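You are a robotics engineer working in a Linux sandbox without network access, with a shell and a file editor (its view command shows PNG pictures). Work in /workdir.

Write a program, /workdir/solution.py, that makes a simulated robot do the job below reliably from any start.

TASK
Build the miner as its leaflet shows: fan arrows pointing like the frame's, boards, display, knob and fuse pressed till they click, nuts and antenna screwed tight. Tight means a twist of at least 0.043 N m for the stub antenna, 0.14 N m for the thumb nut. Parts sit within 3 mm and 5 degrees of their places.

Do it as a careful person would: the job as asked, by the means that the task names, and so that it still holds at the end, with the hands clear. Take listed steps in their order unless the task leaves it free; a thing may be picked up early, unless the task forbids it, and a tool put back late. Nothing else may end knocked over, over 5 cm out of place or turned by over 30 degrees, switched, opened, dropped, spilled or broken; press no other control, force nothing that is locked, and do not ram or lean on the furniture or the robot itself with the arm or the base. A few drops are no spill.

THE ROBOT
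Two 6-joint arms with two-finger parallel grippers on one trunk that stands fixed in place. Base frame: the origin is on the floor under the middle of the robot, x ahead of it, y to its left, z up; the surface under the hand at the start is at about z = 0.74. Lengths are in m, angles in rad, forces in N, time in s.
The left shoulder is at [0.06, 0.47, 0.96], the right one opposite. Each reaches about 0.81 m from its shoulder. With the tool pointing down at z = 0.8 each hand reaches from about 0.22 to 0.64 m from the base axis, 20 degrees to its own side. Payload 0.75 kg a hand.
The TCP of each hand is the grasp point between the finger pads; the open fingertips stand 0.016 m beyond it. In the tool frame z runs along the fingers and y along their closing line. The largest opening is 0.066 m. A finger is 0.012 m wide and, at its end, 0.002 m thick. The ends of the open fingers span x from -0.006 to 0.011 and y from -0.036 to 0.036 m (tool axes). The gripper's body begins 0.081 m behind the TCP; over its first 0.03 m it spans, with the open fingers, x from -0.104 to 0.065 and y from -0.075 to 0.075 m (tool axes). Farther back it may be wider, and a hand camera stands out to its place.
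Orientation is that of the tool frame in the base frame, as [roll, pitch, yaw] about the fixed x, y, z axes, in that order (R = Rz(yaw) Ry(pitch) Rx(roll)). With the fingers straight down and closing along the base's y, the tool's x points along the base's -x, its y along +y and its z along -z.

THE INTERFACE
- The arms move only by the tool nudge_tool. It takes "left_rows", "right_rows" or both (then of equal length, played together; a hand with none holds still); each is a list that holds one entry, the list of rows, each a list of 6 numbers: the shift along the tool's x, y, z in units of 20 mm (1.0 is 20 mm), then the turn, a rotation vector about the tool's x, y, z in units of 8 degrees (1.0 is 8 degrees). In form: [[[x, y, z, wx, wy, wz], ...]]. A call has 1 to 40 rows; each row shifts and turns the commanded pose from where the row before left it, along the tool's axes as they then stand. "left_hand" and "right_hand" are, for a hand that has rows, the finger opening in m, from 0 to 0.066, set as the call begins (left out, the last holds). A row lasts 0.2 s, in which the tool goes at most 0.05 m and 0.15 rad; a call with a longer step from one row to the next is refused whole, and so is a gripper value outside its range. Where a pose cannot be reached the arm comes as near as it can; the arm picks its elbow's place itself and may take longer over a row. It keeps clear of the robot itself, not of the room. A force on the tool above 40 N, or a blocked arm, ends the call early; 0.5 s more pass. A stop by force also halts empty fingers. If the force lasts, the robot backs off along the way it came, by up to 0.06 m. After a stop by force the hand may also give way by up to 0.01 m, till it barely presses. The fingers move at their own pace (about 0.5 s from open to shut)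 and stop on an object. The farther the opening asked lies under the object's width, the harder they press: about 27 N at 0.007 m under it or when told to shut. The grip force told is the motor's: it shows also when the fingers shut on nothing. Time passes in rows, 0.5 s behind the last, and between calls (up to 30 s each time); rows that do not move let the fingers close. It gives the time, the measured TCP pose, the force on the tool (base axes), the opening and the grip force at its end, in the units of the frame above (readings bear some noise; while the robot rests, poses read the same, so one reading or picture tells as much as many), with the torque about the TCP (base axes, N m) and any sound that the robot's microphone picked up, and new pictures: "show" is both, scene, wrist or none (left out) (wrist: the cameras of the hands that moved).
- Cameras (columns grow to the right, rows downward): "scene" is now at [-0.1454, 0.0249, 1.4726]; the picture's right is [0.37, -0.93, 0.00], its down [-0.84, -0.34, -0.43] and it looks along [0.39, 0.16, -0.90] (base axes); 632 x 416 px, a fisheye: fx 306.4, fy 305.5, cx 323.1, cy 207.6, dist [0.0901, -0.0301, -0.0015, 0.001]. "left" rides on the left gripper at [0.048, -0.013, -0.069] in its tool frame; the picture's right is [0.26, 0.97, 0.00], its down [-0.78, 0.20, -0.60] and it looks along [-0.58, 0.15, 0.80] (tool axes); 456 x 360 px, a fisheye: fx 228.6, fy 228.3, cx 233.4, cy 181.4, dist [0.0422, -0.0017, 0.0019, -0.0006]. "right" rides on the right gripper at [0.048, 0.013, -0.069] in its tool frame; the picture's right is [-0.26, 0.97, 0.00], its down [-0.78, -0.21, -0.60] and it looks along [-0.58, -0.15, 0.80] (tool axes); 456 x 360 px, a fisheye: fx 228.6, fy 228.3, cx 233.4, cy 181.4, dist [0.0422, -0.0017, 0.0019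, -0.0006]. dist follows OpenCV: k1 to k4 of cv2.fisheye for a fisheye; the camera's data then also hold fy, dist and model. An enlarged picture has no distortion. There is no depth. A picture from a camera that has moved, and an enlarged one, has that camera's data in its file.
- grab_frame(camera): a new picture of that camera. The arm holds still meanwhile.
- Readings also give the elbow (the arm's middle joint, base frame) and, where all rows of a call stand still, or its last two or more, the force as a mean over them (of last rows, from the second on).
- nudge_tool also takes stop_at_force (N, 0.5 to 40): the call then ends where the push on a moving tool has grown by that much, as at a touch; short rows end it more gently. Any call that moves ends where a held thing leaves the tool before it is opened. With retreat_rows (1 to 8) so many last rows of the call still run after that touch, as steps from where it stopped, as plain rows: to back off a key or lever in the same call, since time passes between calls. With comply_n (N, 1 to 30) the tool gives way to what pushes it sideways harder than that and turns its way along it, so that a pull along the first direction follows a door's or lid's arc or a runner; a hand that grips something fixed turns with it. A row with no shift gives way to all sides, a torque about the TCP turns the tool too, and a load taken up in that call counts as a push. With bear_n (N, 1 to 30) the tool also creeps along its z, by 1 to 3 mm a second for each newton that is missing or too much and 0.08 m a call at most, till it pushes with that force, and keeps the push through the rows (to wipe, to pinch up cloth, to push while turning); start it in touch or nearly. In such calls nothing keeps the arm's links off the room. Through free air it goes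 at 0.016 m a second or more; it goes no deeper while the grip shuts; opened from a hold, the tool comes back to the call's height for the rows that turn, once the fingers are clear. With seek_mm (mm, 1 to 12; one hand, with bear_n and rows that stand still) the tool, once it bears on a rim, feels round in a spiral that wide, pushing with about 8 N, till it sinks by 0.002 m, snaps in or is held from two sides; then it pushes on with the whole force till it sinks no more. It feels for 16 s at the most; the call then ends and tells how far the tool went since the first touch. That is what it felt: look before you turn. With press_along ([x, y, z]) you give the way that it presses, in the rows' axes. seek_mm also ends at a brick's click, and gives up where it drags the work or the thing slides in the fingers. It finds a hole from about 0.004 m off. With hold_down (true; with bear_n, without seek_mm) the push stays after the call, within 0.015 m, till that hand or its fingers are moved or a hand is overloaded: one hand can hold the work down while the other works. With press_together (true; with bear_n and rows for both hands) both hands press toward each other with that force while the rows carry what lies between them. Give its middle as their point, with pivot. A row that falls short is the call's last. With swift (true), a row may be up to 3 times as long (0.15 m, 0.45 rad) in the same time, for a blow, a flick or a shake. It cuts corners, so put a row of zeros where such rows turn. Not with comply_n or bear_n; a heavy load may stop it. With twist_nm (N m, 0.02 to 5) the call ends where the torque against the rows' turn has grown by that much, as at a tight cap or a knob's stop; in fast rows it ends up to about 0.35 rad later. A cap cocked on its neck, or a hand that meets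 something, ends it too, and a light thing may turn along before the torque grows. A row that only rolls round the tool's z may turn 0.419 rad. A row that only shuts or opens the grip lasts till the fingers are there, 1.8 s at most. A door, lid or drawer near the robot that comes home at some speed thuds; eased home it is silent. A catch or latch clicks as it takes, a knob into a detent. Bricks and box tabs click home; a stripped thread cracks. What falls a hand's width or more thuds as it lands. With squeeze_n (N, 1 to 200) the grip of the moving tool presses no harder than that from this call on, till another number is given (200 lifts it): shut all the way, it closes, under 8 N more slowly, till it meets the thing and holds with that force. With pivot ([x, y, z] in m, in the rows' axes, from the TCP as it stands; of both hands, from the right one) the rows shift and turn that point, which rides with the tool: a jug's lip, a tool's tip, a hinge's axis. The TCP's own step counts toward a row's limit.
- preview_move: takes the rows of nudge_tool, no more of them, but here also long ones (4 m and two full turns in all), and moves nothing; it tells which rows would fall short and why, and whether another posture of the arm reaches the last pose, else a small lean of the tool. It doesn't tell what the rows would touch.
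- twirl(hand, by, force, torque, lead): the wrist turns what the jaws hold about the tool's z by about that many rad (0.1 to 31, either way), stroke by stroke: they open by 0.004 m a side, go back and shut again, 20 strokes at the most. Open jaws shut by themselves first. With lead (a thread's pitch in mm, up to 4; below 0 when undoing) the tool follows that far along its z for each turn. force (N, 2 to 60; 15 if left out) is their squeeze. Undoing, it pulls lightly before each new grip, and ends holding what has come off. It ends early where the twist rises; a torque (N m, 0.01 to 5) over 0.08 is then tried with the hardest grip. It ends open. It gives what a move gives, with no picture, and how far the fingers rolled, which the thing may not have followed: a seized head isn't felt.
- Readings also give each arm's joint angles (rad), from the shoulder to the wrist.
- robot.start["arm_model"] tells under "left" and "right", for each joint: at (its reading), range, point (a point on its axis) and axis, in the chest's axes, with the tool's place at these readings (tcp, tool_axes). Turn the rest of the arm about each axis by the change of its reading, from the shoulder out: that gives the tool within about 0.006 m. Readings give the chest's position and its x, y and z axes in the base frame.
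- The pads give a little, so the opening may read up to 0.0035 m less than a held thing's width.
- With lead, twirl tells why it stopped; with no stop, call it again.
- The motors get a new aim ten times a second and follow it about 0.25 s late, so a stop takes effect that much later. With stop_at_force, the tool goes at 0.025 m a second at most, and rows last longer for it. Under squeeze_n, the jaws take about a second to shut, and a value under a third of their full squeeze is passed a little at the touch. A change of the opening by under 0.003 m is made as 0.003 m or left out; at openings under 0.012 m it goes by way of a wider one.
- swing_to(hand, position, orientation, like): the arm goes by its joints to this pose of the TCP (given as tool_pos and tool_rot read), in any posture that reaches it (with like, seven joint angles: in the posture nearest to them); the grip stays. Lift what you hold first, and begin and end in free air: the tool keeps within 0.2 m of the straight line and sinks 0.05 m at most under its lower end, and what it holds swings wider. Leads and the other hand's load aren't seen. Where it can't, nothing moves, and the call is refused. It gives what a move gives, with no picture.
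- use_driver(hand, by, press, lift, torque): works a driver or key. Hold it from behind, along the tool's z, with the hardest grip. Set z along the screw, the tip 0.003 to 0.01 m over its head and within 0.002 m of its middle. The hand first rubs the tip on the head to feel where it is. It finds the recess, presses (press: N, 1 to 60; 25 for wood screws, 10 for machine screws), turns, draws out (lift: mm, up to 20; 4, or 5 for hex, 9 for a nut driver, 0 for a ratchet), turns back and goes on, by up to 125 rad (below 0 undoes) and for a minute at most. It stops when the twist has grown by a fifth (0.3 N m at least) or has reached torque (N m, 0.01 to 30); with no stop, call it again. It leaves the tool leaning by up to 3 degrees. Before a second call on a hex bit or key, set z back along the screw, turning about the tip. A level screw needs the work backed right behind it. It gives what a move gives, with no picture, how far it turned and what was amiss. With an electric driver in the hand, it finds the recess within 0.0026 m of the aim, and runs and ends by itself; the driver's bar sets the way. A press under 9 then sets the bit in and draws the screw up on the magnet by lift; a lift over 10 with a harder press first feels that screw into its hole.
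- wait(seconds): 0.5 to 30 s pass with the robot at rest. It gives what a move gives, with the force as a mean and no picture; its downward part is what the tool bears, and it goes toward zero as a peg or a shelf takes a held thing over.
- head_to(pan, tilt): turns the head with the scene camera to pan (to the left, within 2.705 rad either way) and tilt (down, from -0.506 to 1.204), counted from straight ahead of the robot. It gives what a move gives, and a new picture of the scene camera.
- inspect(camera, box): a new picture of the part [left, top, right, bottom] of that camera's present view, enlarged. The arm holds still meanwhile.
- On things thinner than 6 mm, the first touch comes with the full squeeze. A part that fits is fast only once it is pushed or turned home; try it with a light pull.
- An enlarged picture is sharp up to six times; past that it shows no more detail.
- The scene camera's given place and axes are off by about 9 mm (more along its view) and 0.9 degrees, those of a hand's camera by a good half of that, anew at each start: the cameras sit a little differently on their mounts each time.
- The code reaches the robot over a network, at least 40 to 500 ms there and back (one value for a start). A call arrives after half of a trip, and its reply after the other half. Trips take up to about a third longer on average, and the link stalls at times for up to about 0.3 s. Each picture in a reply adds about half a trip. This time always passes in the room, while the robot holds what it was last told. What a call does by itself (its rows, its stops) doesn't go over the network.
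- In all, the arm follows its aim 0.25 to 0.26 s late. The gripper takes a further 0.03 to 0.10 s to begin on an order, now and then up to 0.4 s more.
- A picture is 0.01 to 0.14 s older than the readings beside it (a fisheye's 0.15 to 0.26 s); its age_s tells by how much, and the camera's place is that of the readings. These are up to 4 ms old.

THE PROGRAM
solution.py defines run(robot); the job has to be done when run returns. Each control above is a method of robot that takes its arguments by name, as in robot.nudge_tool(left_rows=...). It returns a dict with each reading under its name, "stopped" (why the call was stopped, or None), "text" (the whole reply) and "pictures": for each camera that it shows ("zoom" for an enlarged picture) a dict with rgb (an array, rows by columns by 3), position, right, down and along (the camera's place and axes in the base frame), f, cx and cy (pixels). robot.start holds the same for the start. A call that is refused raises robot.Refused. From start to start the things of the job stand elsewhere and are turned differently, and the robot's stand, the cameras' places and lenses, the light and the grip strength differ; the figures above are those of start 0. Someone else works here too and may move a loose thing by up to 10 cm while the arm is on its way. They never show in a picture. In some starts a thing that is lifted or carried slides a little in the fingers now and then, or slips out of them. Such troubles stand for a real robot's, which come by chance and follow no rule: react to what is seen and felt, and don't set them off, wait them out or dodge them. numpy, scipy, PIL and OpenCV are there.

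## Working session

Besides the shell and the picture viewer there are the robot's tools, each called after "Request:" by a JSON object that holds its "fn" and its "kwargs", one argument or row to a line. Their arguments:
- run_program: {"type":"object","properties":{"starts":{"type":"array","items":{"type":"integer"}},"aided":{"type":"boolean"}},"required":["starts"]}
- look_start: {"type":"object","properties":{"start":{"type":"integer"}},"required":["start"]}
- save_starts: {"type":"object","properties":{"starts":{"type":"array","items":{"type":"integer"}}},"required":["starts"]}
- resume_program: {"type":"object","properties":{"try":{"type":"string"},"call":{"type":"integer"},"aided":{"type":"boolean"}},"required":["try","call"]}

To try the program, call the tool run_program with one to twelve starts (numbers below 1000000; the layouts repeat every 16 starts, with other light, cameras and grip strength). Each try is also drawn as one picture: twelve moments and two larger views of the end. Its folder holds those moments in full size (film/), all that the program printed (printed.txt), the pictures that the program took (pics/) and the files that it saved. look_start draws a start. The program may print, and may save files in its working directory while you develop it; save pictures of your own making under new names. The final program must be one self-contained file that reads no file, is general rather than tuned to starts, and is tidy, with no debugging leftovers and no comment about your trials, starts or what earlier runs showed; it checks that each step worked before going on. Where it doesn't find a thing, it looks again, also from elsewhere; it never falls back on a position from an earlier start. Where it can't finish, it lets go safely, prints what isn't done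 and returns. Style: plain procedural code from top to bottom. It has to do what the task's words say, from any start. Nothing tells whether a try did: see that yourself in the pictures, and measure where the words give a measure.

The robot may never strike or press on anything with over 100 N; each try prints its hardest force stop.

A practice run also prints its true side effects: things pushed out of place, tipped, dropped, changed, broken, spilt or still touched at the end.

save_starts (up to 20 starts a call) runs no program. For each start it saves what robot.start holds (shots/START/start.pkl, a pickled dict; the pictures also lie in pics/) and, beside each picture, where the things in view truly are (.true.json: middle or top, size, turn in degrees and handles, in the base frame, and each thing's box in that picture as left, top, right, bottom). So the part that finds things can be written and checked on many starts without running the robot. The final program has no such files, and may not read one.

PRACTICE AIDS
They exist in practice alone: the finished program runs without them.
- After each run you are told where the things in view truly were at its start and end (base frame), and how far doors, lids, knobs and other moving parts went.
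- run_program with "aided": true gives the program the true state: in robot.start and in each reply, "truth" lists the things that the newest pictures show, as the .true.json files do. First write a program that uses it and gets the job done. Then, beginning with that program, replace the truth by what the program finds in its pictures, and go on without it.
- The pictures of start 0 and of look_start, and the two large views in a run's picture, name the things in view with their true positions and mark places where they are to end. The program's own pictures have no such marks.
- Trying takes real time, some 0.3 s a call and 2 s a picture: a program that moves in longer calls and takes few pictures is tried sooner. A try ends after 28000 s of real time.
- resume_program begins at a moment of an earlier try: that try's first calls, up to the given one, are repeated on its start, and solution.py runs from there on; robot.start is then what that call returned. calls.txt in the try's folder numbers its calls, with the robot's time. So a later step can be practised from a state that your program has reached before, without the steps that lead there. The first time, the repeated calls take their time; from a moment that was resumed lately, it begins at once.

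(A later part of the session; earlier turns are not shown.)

```bash
cd /workdir && wc -l src/*.py && ls dev && cat /tmp/drops.txt | head -80
```

```text
   136 src/10_math.py
   100 src/20_solids.py
   143 src/30_models.py
   207 src/40_vision.py
    79 src/50_kin.py
    67 src/52_kinds.py
   190 src/55_motion.py
   113 src/60_sight.py
    55 src/62_locate.py
   176 src/65_plan.py
   208 src/66_find.py
   232 src/68_stock.py
    78 src/70_start.py
   339 src/72_choose.py
   497 src/75_handle.py
   168 src/80_job.py
  2788 total
Tdc.pkl
Tsmall.pkl
all.sh
all2.sh
an1.py
an2.py
an3.py
base0.py
cal011.pkl
cal1.py
cal2.py
calset.py
crop.py
det.py
env.py
errmodel.py
ev.sh
fallen.py
fing1.py
fing2.py
fing3.py
fit_board.py
fit_frame.py
gauge008.pkl
hooks.py
lg.sh
lib.py
lint.py
m.jpg
m1.jpg
m2.jpg
mem.py
mont.py
off.py
par_antenna.pkl
par_board.pkl
par_ctrl.pkl
par_deck.pkl
par_display.pkl
par_fingers.pkl
par_frame.pkl
par_frame2.pkl
par_fuse.pkl
par_guard.pkl
par_holder.pkl
par_knob.pkl
par_nut.pkl
par_panel.pkl
par_rack1.pkl
par_rack2.pkl
pmodels.py
prof.py
r1.py
reach1.py
rect.py
reloc.py
sag.py
sfm.py
sfm008.pkl
sfm009.log
sfm009.pkl
sh.py
sim.py
sub.py
survey.py
t_cal.py
t_drop.py
t_fan.py
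t_ins.py
t_l0.py
t_pan.py
t_steer.py
t_tq.py
t_views.py
top0.png
top1.png
top10.png
top11.png
top12.png
top13.png
top14.png
top15.png
top2.png
top3.png
top4.png
top5.png
top6.png
top7.png
top8.png
top9.png
tops0.jpg
tops1.jpg
tops2.jpg
tops3.jpg
truth.pkl
drop fan 1 17 3 s HANDfanL9/r13/z0.90
drop fan 2 16 1 s >fanL16
drop fan 0 17 0 s 
drop fan 3 16 2 s HANDfanL8/r10/z0.91
drop fan guard 0 17 2 s FAIL[fan guard @[416.  65.] l:16 room-9.4 hash board lean38 seat0, r:1 room-10.7 hash board lean38 seat0]
drop fan guard 0 17 1 s HANDguarL11/r27/z0.90
drop fan guard 0 16 2 s HANDguarL8/r16/z0.89
drop hash board None 17 0 s 
drop hash board None 17 0 s 
drop fan guard 0 16 1 s HANDguarL8/r24/z0.89
drop hash board None 16 1 s 
drop hash board None 16 1 s 
drop bus bar 2 17 6 s HANDbarR12/r11/z0.92
drop bus bar 0 17 0 s 
drop deck 0 17 0 s 
drop deck 0 17 0 s 
drop bus bar 1 16 7 s HANDbarR15/r10/z0.92
drop thumb nut 0 17 4 s >nutR5
drop thumb nut 0 17 0 s 
drop control board 0 17 0 s 
drop control board 0 17 1 s 
drop bus bar 1 16 6 s HANDbarR13/r10/z0.92
drop deck 0 16 0 s 
drop deck 0 16 0 s 
drop thumb nut 0 16 0 s 
drop display 1 17 3 s HANDdispR25/r7/z0.92
drop thumb nut 0 16 0 s 
drop control board 0 16 0 s 
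drop control board 0 16 1 s 
drop display 0 16 0 s 
drop display 1 17 3 s HANDdispR25/r7/z0.92
drop display 0 16 0 s 
drop knob 0 16 1 s 
drop knob 0 17 1 s 
drop knob 0 16 1 s 
drop knob 0 17 1 s 
drop antenna 0 16 1 s >anteR6
drop antenna 0 16 1 s >anteR6
drop antenna 1 17 2 s >anteR6 >anteR16
drop antenna 0 17 0 s 
drop fuse 0 16 12 s >fuseR15 fuseL9
drop fuse 0 17 16 s >fuseR16 fuseR10
drop fuse 0 16 10 s >fuseR19 fuseR9
drop fuse 0 17 7 s fuseR10
17 60 s [360. -40.] 60 >framR3 paneL6 >dispR12
16 62 s [280.  40.] 90 draw >knobL0 >framL1 >nutR7 >anteR7 fuseR9
drop fan 3 18 3 s >fanL18
drop fan 2 18 1 s >fanL16
drop fan 0 20 1 s 
drop fan guard None 18 0 s 
drop fan guard 0 18 2 s FAIL[fan guard @[335. 108.] l:13 room-5.3 fan lean20 seat0, r:reach0]
drop fan 2 20 3 s HANDfanL8/r15/z0.90
drop hash board None 18 1 s 
drop hash board None 18 1 s 
drop fan guard 0 20 1 s HANDguarL8/r12/z0.89
drop fan guard 0 20 1 s HANDguarL13/r28/z0.90
drop hash board None 20 1 s 
drop hash board None 20 1 s 
drop bus bar 2 20 3 s >barL16
drop bus bar 2 18 11 s HANDbarR11/r11/z0.92
drop bus bar 1 20 7 s HANDbarR13/r11/z0.92
drop deck 0 20 0 s 
drop deck 0 20 0 s 
drop thumb nut 0 20 1 s 
drop thumb nut 0 20 0 s 
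drop control board 0 20 0 s 
drop control board 0 20 0 s 
drop bus bar 1 18 10 s HANDbarR11/r11/z0.92
drop display 1 20 3 s HANDdispR23/r9/z0.92
drop deck 0 18 0 s 
drop deck 0 18 0 s 
drop display 1 20 3 s HANDdispR24/r9/z0.92
drop thumb nut 0 18 2 s >nutL6
drop knob 0 20 2 s 
drop thumb nut 0 18 3 s >nutL7
drop knob 0 20 2 s 
drop antenna 1 20 4 s >anteR6 >anteR16
drop antenna 0 20 0 s 
drop control board 0 18 7 s boarR8
drop control board 0 18 1 s 
```

```bash
cd /workdir && cat src/52_kinds.py src/72_choose.py
```

```text
# ---------------------------------------------------------------- how each part is held and where it belongs

LEANS = (0, -10, 10, -20, 20, -30, 30, -38, 38, -46, 46)


def grasps(width, x, y, z, closings, leans=LEANS, ahead=0.0, lying=pose(), fine=True):
    """Grasps with the fingertips over (x, y) and their lowest corner at the height z of a part at the pose `lying`.

    Those that are not `fine` serve only to move it on the table."""
    return [(inv(lying) @ at(x, y, z + 5 * abs(np.sin(lean * DEG)), pointing_down(yaw * DEG, lean * DEG))
             @ at(ahead) @ inv(FINGERTIPS), width, fine) for yaw in closings for lean in leans]


def kind(name, m, holds, turns=1, base=None, seats=(), depth=0, pins=((0, 0, 0),), drop=0, rests=(pose(),), falls=(), push=0,
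         twist=0, run=0, pitch=0.8):
    """A sort of part, which looks the same after each of `turns` even turns and is set down at the poses `rests`.

    It goes to the `seats` on its `base`, where its `pins` enter `depth` millimetres higher up. There it is let go
    `drop` millimetres short, or it needs a push or a twist. `falls` are the poses it may topple into, with their grasps."""
    holds = holds + [hold for lying, *grasp in falls for hold in grasps(*grasp, lying=lying, fine=False)]
    poses, widths, fine = map(np.array, zip(*holds))
    return Record(name=name, model=m, dots=dotted(m, 6), grasps=poses, widths=widths, fine=fine, base=base,
                  seats=np.array(seats), turns=at(R=rz(np.arange(turns) * 2 * np.pi / turns)), depth=depth,
                  pins=np.array(pins) * MM, drop=drop, rests=rests, falls=tuple(fall[0] for fall in falls), push=push,
                  twist=twist, run=run, pitch=pitch)


def on_side(y, z, angle=90):
    return at(0, y, z, rx(angle * DEG))


ALONG_X, ALONG_Y = (90, -90), (0, 180)
FUSE_FLAT, DISPLAY_AT_REST = on_side(12.5, 2.5), on_side(0, -2.1, 21.3)
FAN_ROLLS = [at(z=30, R=rx(a * DEG)) @ at(z=-30) for a in (0, 90, -90, 180)]
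KINDS = {k.name: k for k in (
    kind("frame", FRAME, grasps(7.6, 0, 0, 9, ALONG_Y, LEANS[:5])),
    kind("fan", FAN, grasps(20, 0, 0, 45, ALONG_X), 1, "frame", [at(a * 66.55, 0, 14) for a in BOTH], 70,
         ((0, -30, 0), (0, 30, 0)), drop=1,
         falls=[(at(-a * 30, 0, 10, ry(a * 90 * DEG)), 60, 0, 0, 5, ALONG_X + ALONG_Y) for a in BOTH]
         + [(rolled, 20, 0, 0, 45, ALONG_X) for rolled in FAN_ROLLS[1:]]),
    kind("fan guard", GUARD, grasps(2.5, 0, 0, 59, (0,), LEANS[:7]), 2, "frame",
         [at(a * 80.7, 0, 14, rz(90 * DEG)) for a in BOTH], 70, ((-32, 0, 0), (32, 0, 0)), drop=4, rests=(),
         falls=[(on_side(34.5, 1.25), 65, 0, 0, 0.3, ALONG_X)]),
    kind("hash board", BOARD, grasps(1.7, -11, 0, 51, ALONG_Y, LEANS[:5]), 1, "frame", [at(0, y, 10.5) for y in (0, 22, -22)], 36.4,
         ((-51, 0, 7), (51, 0, 7)), rests=(), push=34,
         falls=[(on_side(35.2, 10.9), 56.4, 17, 0, 5, ALONG_Y), (on_side(-35.2, 1.9, -88), 56.4, 17, 0, 0.5, ALONG_Y)]),
    kind("bus bar", BAR, grasps(12, 0, 0, 1.5, (0,)) + grasps(60, 0, 0, 1.5, (90,), fine=False), 2, "frame",
         [at(a * 30, 0, 74.8, rz(90 * DEG)) for a in BOTH], 7.7, ((-22, 0, 0), (22, 0, 0)),
         falls=[(on_side(4, 6), 8, a * 23, 0, 3, ALONG_Y) for a in BOTH]),
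    kind("side panel", PANEL, grasps(3.2, 0, 0, 63, (0,), LEANS[:9]), 2, "frame", [at(0, a * 39.5, 6.2) for a in BOTH], 77.8,
         ((-60, 0, 0), (60, 0, 0)), drop=2, rests=()),
    kind("deck", DECK, grasps(7.6, 0, 30, 14, ALONG_Y), 1, "frame", [at(0, 0, 84)], 8.4, ((-70, -38, 0), (70, 38, 0))),
    kind("thumb nut", NUT, grasps(19.8, 0, 0, 5.5, (0,), ahead=1.5), 18, "deck", [at(a * 70, a * 38, 2) for a in BOTH], 6.4,
         twist=0.14, run=36),
    kind("control board", CONTROL, grasps(6, -10, 6, 2.6, ALONG_Y, LEANS[:7]) + grasps(16.4, -10, 6, 2.6, ALONG_X, fine=False)
         + grasps(6, -10, 6, 2.6, ALONG_Y, LEANS[7:], fine=False), 1, "deck", [at(-6, -16, 8.4)], 4.1,
         ((-28, 16, 0), (28, -16, 0)), push=30),
    kind("display", DISPLAY, grasps(36, 0, 3, 4.5, ALONG_X) + grasps(20, 0, -2.8, 1.5, ALONG_Y, lying=DISPLAY_AT_REST, fine=False),
         1, "control board", [at(-10, 0, 3.2)], 5.6, ((-6, 6, 0), (6, 6, 0)), rests=(DISPLAY_AT_REST,), push=30,
         falls=[(on_side(0, 12, 180), 20, 0, 0, 1.5, ALONG_Y)]),
    kind("knob", KNOB, grasps(15.8, 0, 0, 3, (0,), ahead=1), 18, "control board", [at(20, 2, 8)], 9.1, push=30),
    kind("antenna", ANTENNA, grasps(12.6, 0, 0, 11, (0,), ahead=1.5), 18, "deck", [at(-64, 24, 5)], 5.3, twist=0.043, run=18,
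         falls=[(on_side(20, 6.4), 12.6, 0, 3, 2, ALONG_X)]),
    kind("fuse", FUSE, grasps(5, 0, 0, 9, (0,), LEANS[:5]) + grasps(19.1, 0, 0, 9, (90,), LEANS[:5])
         + grasps(19.1, 0, -0.5, 0.9, ALONG_X, lying=FUSE_FLAT) + grasps(18.7, 0, 3, 0.7, ALONG_Y, lying=FUSE_FLAT, fine=False),
         2, "deck", [at(59, -22, 5.5)], 6.5, ((-7, 0, 0), (7, 0, 0)), rests=(FUSE_FLAT,), push=30))}

# ---------------------------------------------------------------- choosing hand, grasp and place

FERRY_COST, NO_PLAN = 5.0, Record(cost=np.inf, action=None)
CELL, CORNER = 2 * MM, np.array([0.0, -0.8])


def strain(arm, T):
    """How awkward it is to hold the tool at the poses T; infinite where the arm cannot."""
    q = posture(arm, T)
    lean, spare = np.arccos(np.clip(-T[..., 2, 2], -1, 1)), leeway(arm, q)
    cost = (lean / (25 * DEG)) ** 2 + (np.maximum(0.95 - q[..., 2], 0) / 0.33) ** 2 + (np.maximum(0.2 - spare, 0) / 0.15) ** 2
    return np.where(spare > 0.02, cost, np.inf)


def least_opening(width):
    return np.clip(width + 7, 13, 66)


def hold_costs(arm, k, places, above, scene=None, usable=True):
    """The cost of each grasp (columns) of a part at each place (rows) and `above` it, with its room in the scene."""
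    cost = np.full((len(places), len(k.grasps)), np.inf)
    for g in np.flatnonzero(usable & ((places[:, 2, :3] @ k.grasps[:, :3, 2].T).min(0) < -0.4)):
        T = places @ k.grasps[g]
        cost[:, g] = strain(arm, np.array([T, raised(T, above)])).max(0)
    for width in np.unique(k.widths) if scene is not None else ():
        i, g = np.nonzero(np.isfinite(cost) & (k.widths == width))
        if len(i):
            room = hand_room(arm, places[i] @ k.grasps[g], least_opening(width), scene)
            cost[i, g] += np.where(room > 0.1 * MM, (np.maximum(3 * MM - room, 0) / (3 * MM)) ** 2, np.inf)
    return cost + 2.0 * ~k.fine


def clearance(thing):
    """How high over its grasp the hand has to be for the fingertips to pass over a thing."""
    return (thing.model.high[2] - (thing.kind.grasps[0] @ FINGERTIPS)[2, 3]) / MM + 20


SKEWS = np.array([0, 18, -18, 36, -36]) * DEG


def starts(thing):
    """The turns in which a thing can be taken. A small one may also be taken askew, as it swings round between the fingers."""
    k = thing.kind
    if thing.rack or len(k.turns) > 2 or norm(k.model.high - k.model.low) > 0.1:
        return k.turns
    pivots = (thing.T @ k.turns @ k.grasps[0] @ FINGERTIPS)[:, :3, 3]
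    return np.concatenate([inv(thing.T) @ pose(pivots, rz(a)) @ pose(-pivots) @ thing.T @ k.turns for a in SKEWS])


def failures(arm, k):
    """How often each grasp has failed. They count against it, so that a new try goes differently."""
    return np.array([arm.failed[k.name, g] for g in range(len(k.grasps))])


def pick_costs(job, arm, thing, scene=None):
    """The cost of each grasp (columns) of a thing in each of its starts (rows)."""
    k = thing.kind
    if thing.state == "held":
        return np.where((np.arange(len(k.grasps)) == arm.grasp) & (arm.held is thing), 0, np.inf)[None]
    scene = obstacles(job, [thing]) if scene is None else scene
    costs = hold_costs(arm, k, thing.T @ starts(thing), clearance(thing), scene)
    skews = np.abs(SKEWS[np.arange(len(costs)) // len(k.turns), None])
    costs += np.where((skews > 0) & (k.widths > 12), np.inf, skews / (5 * DEG))
    return costs + 2 * failures(arm, k)


def seat_costs(arm, k, seats, scene=None):
    """The cost of each grasp (last axis) in each turn of a part on each of the seats."""
    places = raised(seats[:, None] @ k.turns, k.drop)
    usable = k.fine & ((k.twist == 0) | (k.grasps[:, 2, 2] < -0.999))
    cost = hold_costs(arm, k, places.reshape(-1, 4, 4), k.depth + 14, scene, usable).reshape(len(seats), len(k.turns), -1)
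    if k.twist and len(k.turns) > 2:
        cost += np.abs(STROKE - arm.side * posture(arm, places[:, :, None] @ k.grasps)[..., 5]) / 2
    return cost


def free_seats(job, k):
    taken = [t.place for t in fitted(job, k.name)]
    return [n for n in range(len(k.seats)) if n not in taken]


def seat_options(job, arm, thing):
    k = thing.kind
    seats = fitted(job, k.base)[0].T @ k.seats[free_seats(job, k)]
    return seat_costs(arm, k, seats, obstacles(job, [thing])) + failures(arm, k)


def easiest_pick(job, thing):
    costs = np.array([pick_costs(job, arm, thing) for arm in job.arms])
    arm, start, g = np.unravel_index(costs.argmin(), costs.shape)
    if np.isinf(costs.min()):
        raise Trouble("no hand can take the %s" % thing.name)
    return Record(thing=thing, arm=job.arms[arm], grasp=g, start=starts(thing)[start])


def direct_plan(job, thing):
    """The easiest way to take a thing to a seat in one go."""
    plans = []
    for arm in job.arms:
        picks, seats = pick_costs(job, arm, thing), seat_options(job, arm, thing)
        g = (picks.min(0) + 1.5 * seats.min((0, 1))).argmin()
        place, turned = np.unravel_index(seats[..., g].argmin(), seats.shape[:2])
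        plans.append(Record(thing=thing, arm=arm, grasp=g, cost=picks[:, g].min() + 1.5 * seats[..., g].min(),
                            start=starts(thing)[picks[:, g].argmin()], action=fit_part,
                            place=free_seats(job, thing.kind)[place], turned=thing.kind.turns[turned]))
    return cheapest(plans)


def table_map(scene):
    """How far each cell of the table is from the things of a scene."""
    free = np.ones((500, 800), np.uint8)
    for m, T in scene:
        cells = np.round((apply(T, m.outline)[:, :2] - CORNER) / CELL).astype(np.int32)
        cv2.fillConvexPoly(free, cv2.convexHull(cells[:, ::-1].copy()), 0)
    return cv2.distanceTransform(free, cv2.DIST_L2, 5) * CELL


def footprint_room(table, m, places):
    sides = [np.linspace(a, b, int((b - a) / (12 * MM)) + 2) for a, b in zip(m.low, m.high)]
    points = np.array(np.meshgrid(sides[0], sides[1], sides[2][[0, -1]])).reshape(3, -1).T
    cells = np.round((carried(places, points)[..., :2] - CORNER) / CELL).astype(int)
    return table[tuple(np.moveaxis(np.clip(cells, 0, np.array(table.shape) - 1), -1, 0))].min(-1)


def table_spots(xs, ys, turns):
    x, y, yaw = (a.ravel() for a in np.meshgrid(xs, ys, np.arange(turns) * 2 * np.pi / turns))
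    return pose(np.c_[x, y, np.full(len(x), TABLE)], rz(yaw))


@lru_cache(None)
def off_table(side, name, level):
    """Which grasps of a part keep the hand off the table. `level` is that row of the part's pose which gives heights."""
    hands = (hand_dots(side, round(least_opening(width))) for width in KINDS[name].widths)
    return np.array([(apply(G, dots) @ level[:3] + level[3] - extra).min() > TABLE + 0.1 * MM
                     for G, (dots, extra) in zip(KINDS[name].grasps, hands)])


def spot_costs(arm, thing, spots, scene=None, usable=True):
    """The cost of each grasp (columns) of a thing on each spot (rows) of the table, which is taken as bare without a scene."""
    usable = usable & off_table(arm.side, thing.name, tuple(spots[0, 2].round(5)))
    return hold_costs(arm, thing.kind, spots, clearance(thing), scene, usable)


def crowding(room):
    return (np.maximum(55 * MM - room, 0) / (25 * MM)) ** 2


def ferry_plan(job, thing, spots, later, reserved=()):
    """The easiest way to set a thing down on one of the spots; later(spots, scene) is what each will cost afterwards."""
    scene = obstacles(job, [thing]) + list(reserved)
    room, on_deck = footprint_room(table_map(scene), thing.model, spots), spots[:, 2, 3] > DECK_TOP - 5 * MM
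    awkward = np.where(on_deck, 7, crowding(room)) + 2 * norm(spots[:, :2, 3] - thing.T[:2, 3])
    spots, awkward = spots[on_deck | (room > 14 * MM)], awkward[on_deck | (room > 14 * MM)]
    picks = [(arm, pick_costs(job, arm, thing)) for arm in job.arms]
    picks = [(arm, costs) for arm, costs in picks if np.isfinite(costs).any() and len(spots)]
    options, extra = [], later(spots, None) + awkward if picks else 0
    for arm, costs in picks:
        both = costs.min(0) + spot_costs(arm, thing, spots, None, np.isfinite(costs.min(0)))
        options += [(least, n, arm, costs) for n, least in enumerate(both.min(1) + extra)]
    best = NO_PLAN
    for count, (least, n, arm, costs) in enumerate(sorted(options, key=lambda o: o[0])):
        if least >= best.cost - 0.3 or count > (3000 if best is NO_PLAN else 150):
            break
        cost = costs.min(0) + spot_costs(arm, thing, spots[n:n + 1], scene, np.isfinite(costs.min(0)))[0] + awkward[n]
        cost += later(spots[n:n + 1], scene) if cost.min() < best.cost else 0
        if cost.min() < best.cost:
            g = cost.argmin()
            best = Record(thing=thing, arm=arm, grasp=g, start=starts(thing)[costs[:, g].argmin()], cost=cost[g],
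                          action=set_down, spot=spots[n])
    return best


def resting_spots(rest):
    return table_spots(np.arange(0.25, 0.58, 0.025), np.arange(-0.45, 0.46, 0.03), 12) @ rest


def staging_spots(job, k):
    """Where a part may wait for a new grasp: on the table, or, if it is small, on one of two bare places of the deck."""
    small = (k.model.high - k.model.low)[:2].max() < 21 * MM
    on_deck = [deck.T @ at(x, y, 2, rz(np.arange(24) * 15 * DEG)) @ k.rests[0]
               for deck in fitted(job, "deck") if small for x, y in ((-58, -6), (50, 8))]
    return np.concatenate([resting_spots(k.rests[0]), *on_deck])


def some_turns(k):
    return k.turns[::max(len(k.turns) // 6, 1)]


def onward_costs(job, thing, seats):
    """Tells what it costs to take a thing from a spot onward, given the cost of each grasp there for each arm."""
    return lambda spots, scene: np.min([(spot_costs(arm, thing, spots @ turned, scene, np.isfinite(seat)) + 1.5 * seat).min(1)
                                        for arm, seat in zip(job.arms, seats) for turned in some_turns(thing.kind)], axis=0)


def aside_plan(job, thing, reserved=()):
    """The easiest way to put a thing where it is handy and in nobody's way, if need be lying as it fell."""
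    plan = NO_PLAN
    for rest in thing.kind.rests + thing.kind.falls:
        if plan is NO_PLAN:
            plan = ferry_plan(job, thing, resting_spots(rest), onward_costs(job, thing, (0, 0)), reserved)
    return plan


def passing_room(mover, hold, width, still, its_hold, its_width):
    """The room that a hand has, on its way to or from a hold on a part, beside the other hand that holds the part."""
    body = [(hand_model(still.side, round(its_width)), its_hold)]
    ways = ((width, 0), (least_opening(width + 5), 0), (least_opening(width + 5), 12), (least_opening(width + 5), 28))
    return min((distances(apply(hold @ at(z=-back), dots), body) - extra).min()
               for dots, extra, back in [(*hand_dots(mover.side, round(opening)), back) for opening, back in ways])


def meeting_costs(arm, T, back):
    """The cost of each tool pose in mid air, to which the hand has to come from its own side and from `back` behind it."""
    cost, facing = np.full(len(T), np.inf), (arm.side * T[:, 1, 2] < -0.1) & (T[:, 2, 2] < 0.2)
    cost[facing] = np.maximum(strain(arm, T[facing]), strain(arm, T[facing] @ at(z=-back)))
    return cost


def handover_plan(job, thing, giver):
    """The easiest way for a hand to pass a thing to the other one, so that this holds it as its seat needs."""
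    k, taker, scene = thing.kind, other(job, giver), obstacles(job, [thing])
    picks, seats = pick_costs(job, giver, thing), seat_options(job, taker, thing).min((0, 1))
    places = np.array(np.meshgrid((0.36, 0.46), (-0.12, 0, 0.12), (0.92, 1.0, 1.08))).reshape(3, -1).T
    meetings = pose(np.repeat(places, 1500, axis=0), Rotation.random(1500 * len(places), random_state=0).as_matrix())
    risk = 10 * (meetings[:, 2, 3] - 0.92) + crowding(footprint_room(table_map(scene), KNOB, meetings)) / 2
    meetings = meetings @ pose(-k.model.middle)
    gives = [(g, meeting_costs(giver, meetings @ k.grasps[g], 40) + picks[:, g].min() + risk)
             for g in np.flatnonzero(np.isfinite(picks.min(0)))]
    takes = [(h, turned, meeting_costs(taker, meetings @ turned @ k.grasps[h], clearance(thing) + 30) + 1.5 * seats[h])
             for h in np.flatnonzero(np.isfinite(seats)) for turned in some_turns(k) if gives]
    best = NO_PLAN
    for (g, give), (h, turned, take) in sorted(product(gives, takes), key=lambda pair: (pair[0][-1] + pair[1][-1]).min()):
        if (give + take).min() >= best.cost:
            break
        holds = (giver, k.grasps[g], k.widths[g]), (taker, turned @ k.grasps[h], k.widths[h])
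        room = min(passing_room(*holds[0], *holds[1]), passing_room(*holds[1], *holds[0]))
        order = np.argsort(give + take)[:30 * (room > 1.5 * MM)]
        cost = (give + take)[order] + (max(12 * MM - room, 0) / (3 * MM)) ** 2
        if len(order) and cost[0] < best.cost:
            cost[np.any([hand_room(arm, meetings[order] @ hold, 66, scene) < 25 * MM for arm, hold, _ in holds], axis=0)] = np.inf
            if cost.min() < best.cost:
                best = Record(thing=thing, arm=giver, grasp=g, start=starts(thing)[picks[:, g].argmin()], cost=cost.min(),
                              action=hand_over, meeting=meetings[order[cost.argmin()]], turned=turned, next_grasp=h)
                best.room = room  #D
    return best


def shove_plan(job, thing):
    """The easiest way to push a thing over the table, with shut fingers, to where there is more room round it."""
    scene, dots, best = obstacles(job, [thing]), apply(thing.T, thing.kind.dots), NO_PLAN
    table, later = table_map(scene), onward_costs(job, thing, (0, 0))
    yaw, lean = (a.ravel() for a in np.meshgrid(np.arange(0, 360, 15) * DEG, np.array(LEANS) * DEG))
    for way in rz(np.arange(0, 360, 15) * DEG)[:, :, 0]:
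        steps = np.arange(0, 71, 10)[:, None] * MM * way
        room = footprint_room(table, thing.model, shifted(thing.T, steps))
        if room.min() < min(room[0] - 2 * MM, 10 * MM):
            continue
        behind = dots.mean(0) + (((dots - dots.mean(0)) @ way).min() - 10 * MM) * way
        T = raised(pose((*behind[:2], TABLE), pointing_down(yaw, lean)), 1 + 5 * np.abs(np.sin(lean))) @ inv(FINGERTIPS)
        outcome = min(later(shifted(thing.T, steps[-2:-1]), scene)[0], 12) + 3 * crowding(room[-2])
        for arm in job.arms:
            cost = outcome + np.max([strain(arm, at_once) for at_once in (raised(T, 40), T, shifted(T, steps[-1]))], axis=0)
            for i in np.argsort(cost)[:np.sum(cost < best.cost)]:
                down = hand_room(arm, raised(T[i], np.array([2, 12, 25, 40])), 0, obstacles(job)).min()
                if down > 2 * MM and hand_room(arm, raised(shifted(T[i], steps), 2), 0, scene).min() > 2 * MM:
                    best = Record(thing=thing, arm=arm, cost=cost[i], action=shove, behind=T[i], shift=steps[-1])
                    break
    return best


def cheapest(plans):
    return min(plans, key=lambda plan: plan.cost, default=NO_PLAN)


def best_plan(job, things):
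    """The easiest next move toward fitting one of these things: straight to a seat, to a handier spot, or to the other hand."""
    plan = cheapest(direct_plan(job, thing) for thing in things)
    for thing in [t for t in things if t.kind.rests and plan.cost > FERRY_COST]:
        seats = [seat_options(job, arm, thing).min((0, 1)) + FERRY_COST / 1.5 for arm in job.arms]
        plan = cheapest([plan, ferry_plan(job, thing, staging_spots(job, thing.kind), onward_costs(job, thing, seats))])
    if np.isinf(plan.cost):
        plan = cheapest(handover_plan(job, thing, arm) for thing in things if thing.kind.falls for arm in job.arms)
    return plan


def seats_on_frame(k):
    return k.seats if k.base == "frame" else seats_on_frame(KINDS[k.base])[0] @ k.seats


def work_costs(job, places):
    """How hard the whole job would be with the frame at each of these places."""
    total = np.zeros(len(places))
    for k in list(KINDS.values())[1:]:
        seats = (places[:, None] @ seats_on_frame(k)).reshape(-1, 4, 4)
        plain = Record(**{**vars(k), "turns": k.turns[:2]})
        costs = 1.5 * np.stack([seat_costs(arm, plain, seats).min(1).reshape(len(places), len(k.seats), -1) for arm in job.arms], 2)
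        picks = [np.array([pick_costs(job, arm, t, []).min(0) for arm in job.arms]) for t in job.things if t.kind is k]
        picks += [np.array([[FERRY_COST], [0.0]])] * (len(k.seats) - len(picks))
        each = [(costs + (np.minimum(p, p.min() + FERRY_COST + 1) if k.rests else p)).min((2, 3)) for p in picks]
        total += np.min([sum(np.minimum(e[:, n], 100) for e, n in zip(each, order))
                         for order in permutations(range(len(k.seats)))], axis=0)
    return total


MINER = model([box(BLACK, -85, 85, -48, 48, 0, 100), box(BLACK, -38, 34, -36, 34, 100, 115), box(BLACK, -71, -57, 17, 31, 100, 146)])


def can_take(job, thing, scene, ways=1):
    return sum(np.isfinite(pick_costs(job, arm, thing, scene)).sum() for arm in job.arms) >= ways


def work_place(job, frame):
    """Where the frame is best built on, and the loose parts that have to be moved first. Its own place is the first in line."""
    parts = [t for t in job.things if t is not frame and t.kind and t.kind.rests]
    fixed = obstacles(job, parts + [frame])
    places = table_spots(np.arange(0.26, 0.47, 0.02), np.arange(-0.08, 0.17, 0.02), 24)
    places = np.r_[frame.T[None], places[footprint_room(table_map(fixed), FRAME, places) > 20 * MM]]
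    room = footprint_room(table_map(fixed), FRAME, places)
    near = np.array([footprint_room(table_map([(t.model, t.T)]), FRAME, places) < 30 * MM for t in parts]).reshape(-1, len(places))
    near[:, 0] = False
    picks = [pick_costs(job, arm, frame).min(0) for arm in job.arms]
    least = work_costs(job, places) + (np.maximum(45 * MM - room, 0) / (15 * MM)) ** 2 + 4 * near.sum(0)
    least[1:] += 3 + np.min([(p + spot_costs(arm, frame, places[1:])).min(1) for arm, p in zip(job.arms, picks)], axis=0)
    best, handy = NO_PLAN, [can_take(job, t, fixed) for t in parts]
    for n in np.argsort(least)[:60]:
        if least[n] >= best.cost:
            break
        if n and np.isinf([p + spot_costs(arm, frame, places[n:n + 1], fixed) for arm, p in zip(job.arms, picks)]).all():
            continue
        first = [t for t, flags, free in zip(parts, near, handy)
                 if flags[n] or (free and not can_take(job, t, fixed + [(MINER, places[n])], 2))]
        stuck = [t for t in first if not can_take(job, t, fixed + [(FRAME, frame.T)])]
        cost = least[n] + 4 * (len(first) - near[:, n].sum()) + 50 * len(stuck)
        if cost < best.cost:
            best = Record(cost=cost, T=places[n], new=n > 0, first=first)
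    log('work place', best.T[:2, 3], heading(best.T) / DEG, best.cost, 'stay', least[0], [t.name for t in best.first])  #D
    return best
```

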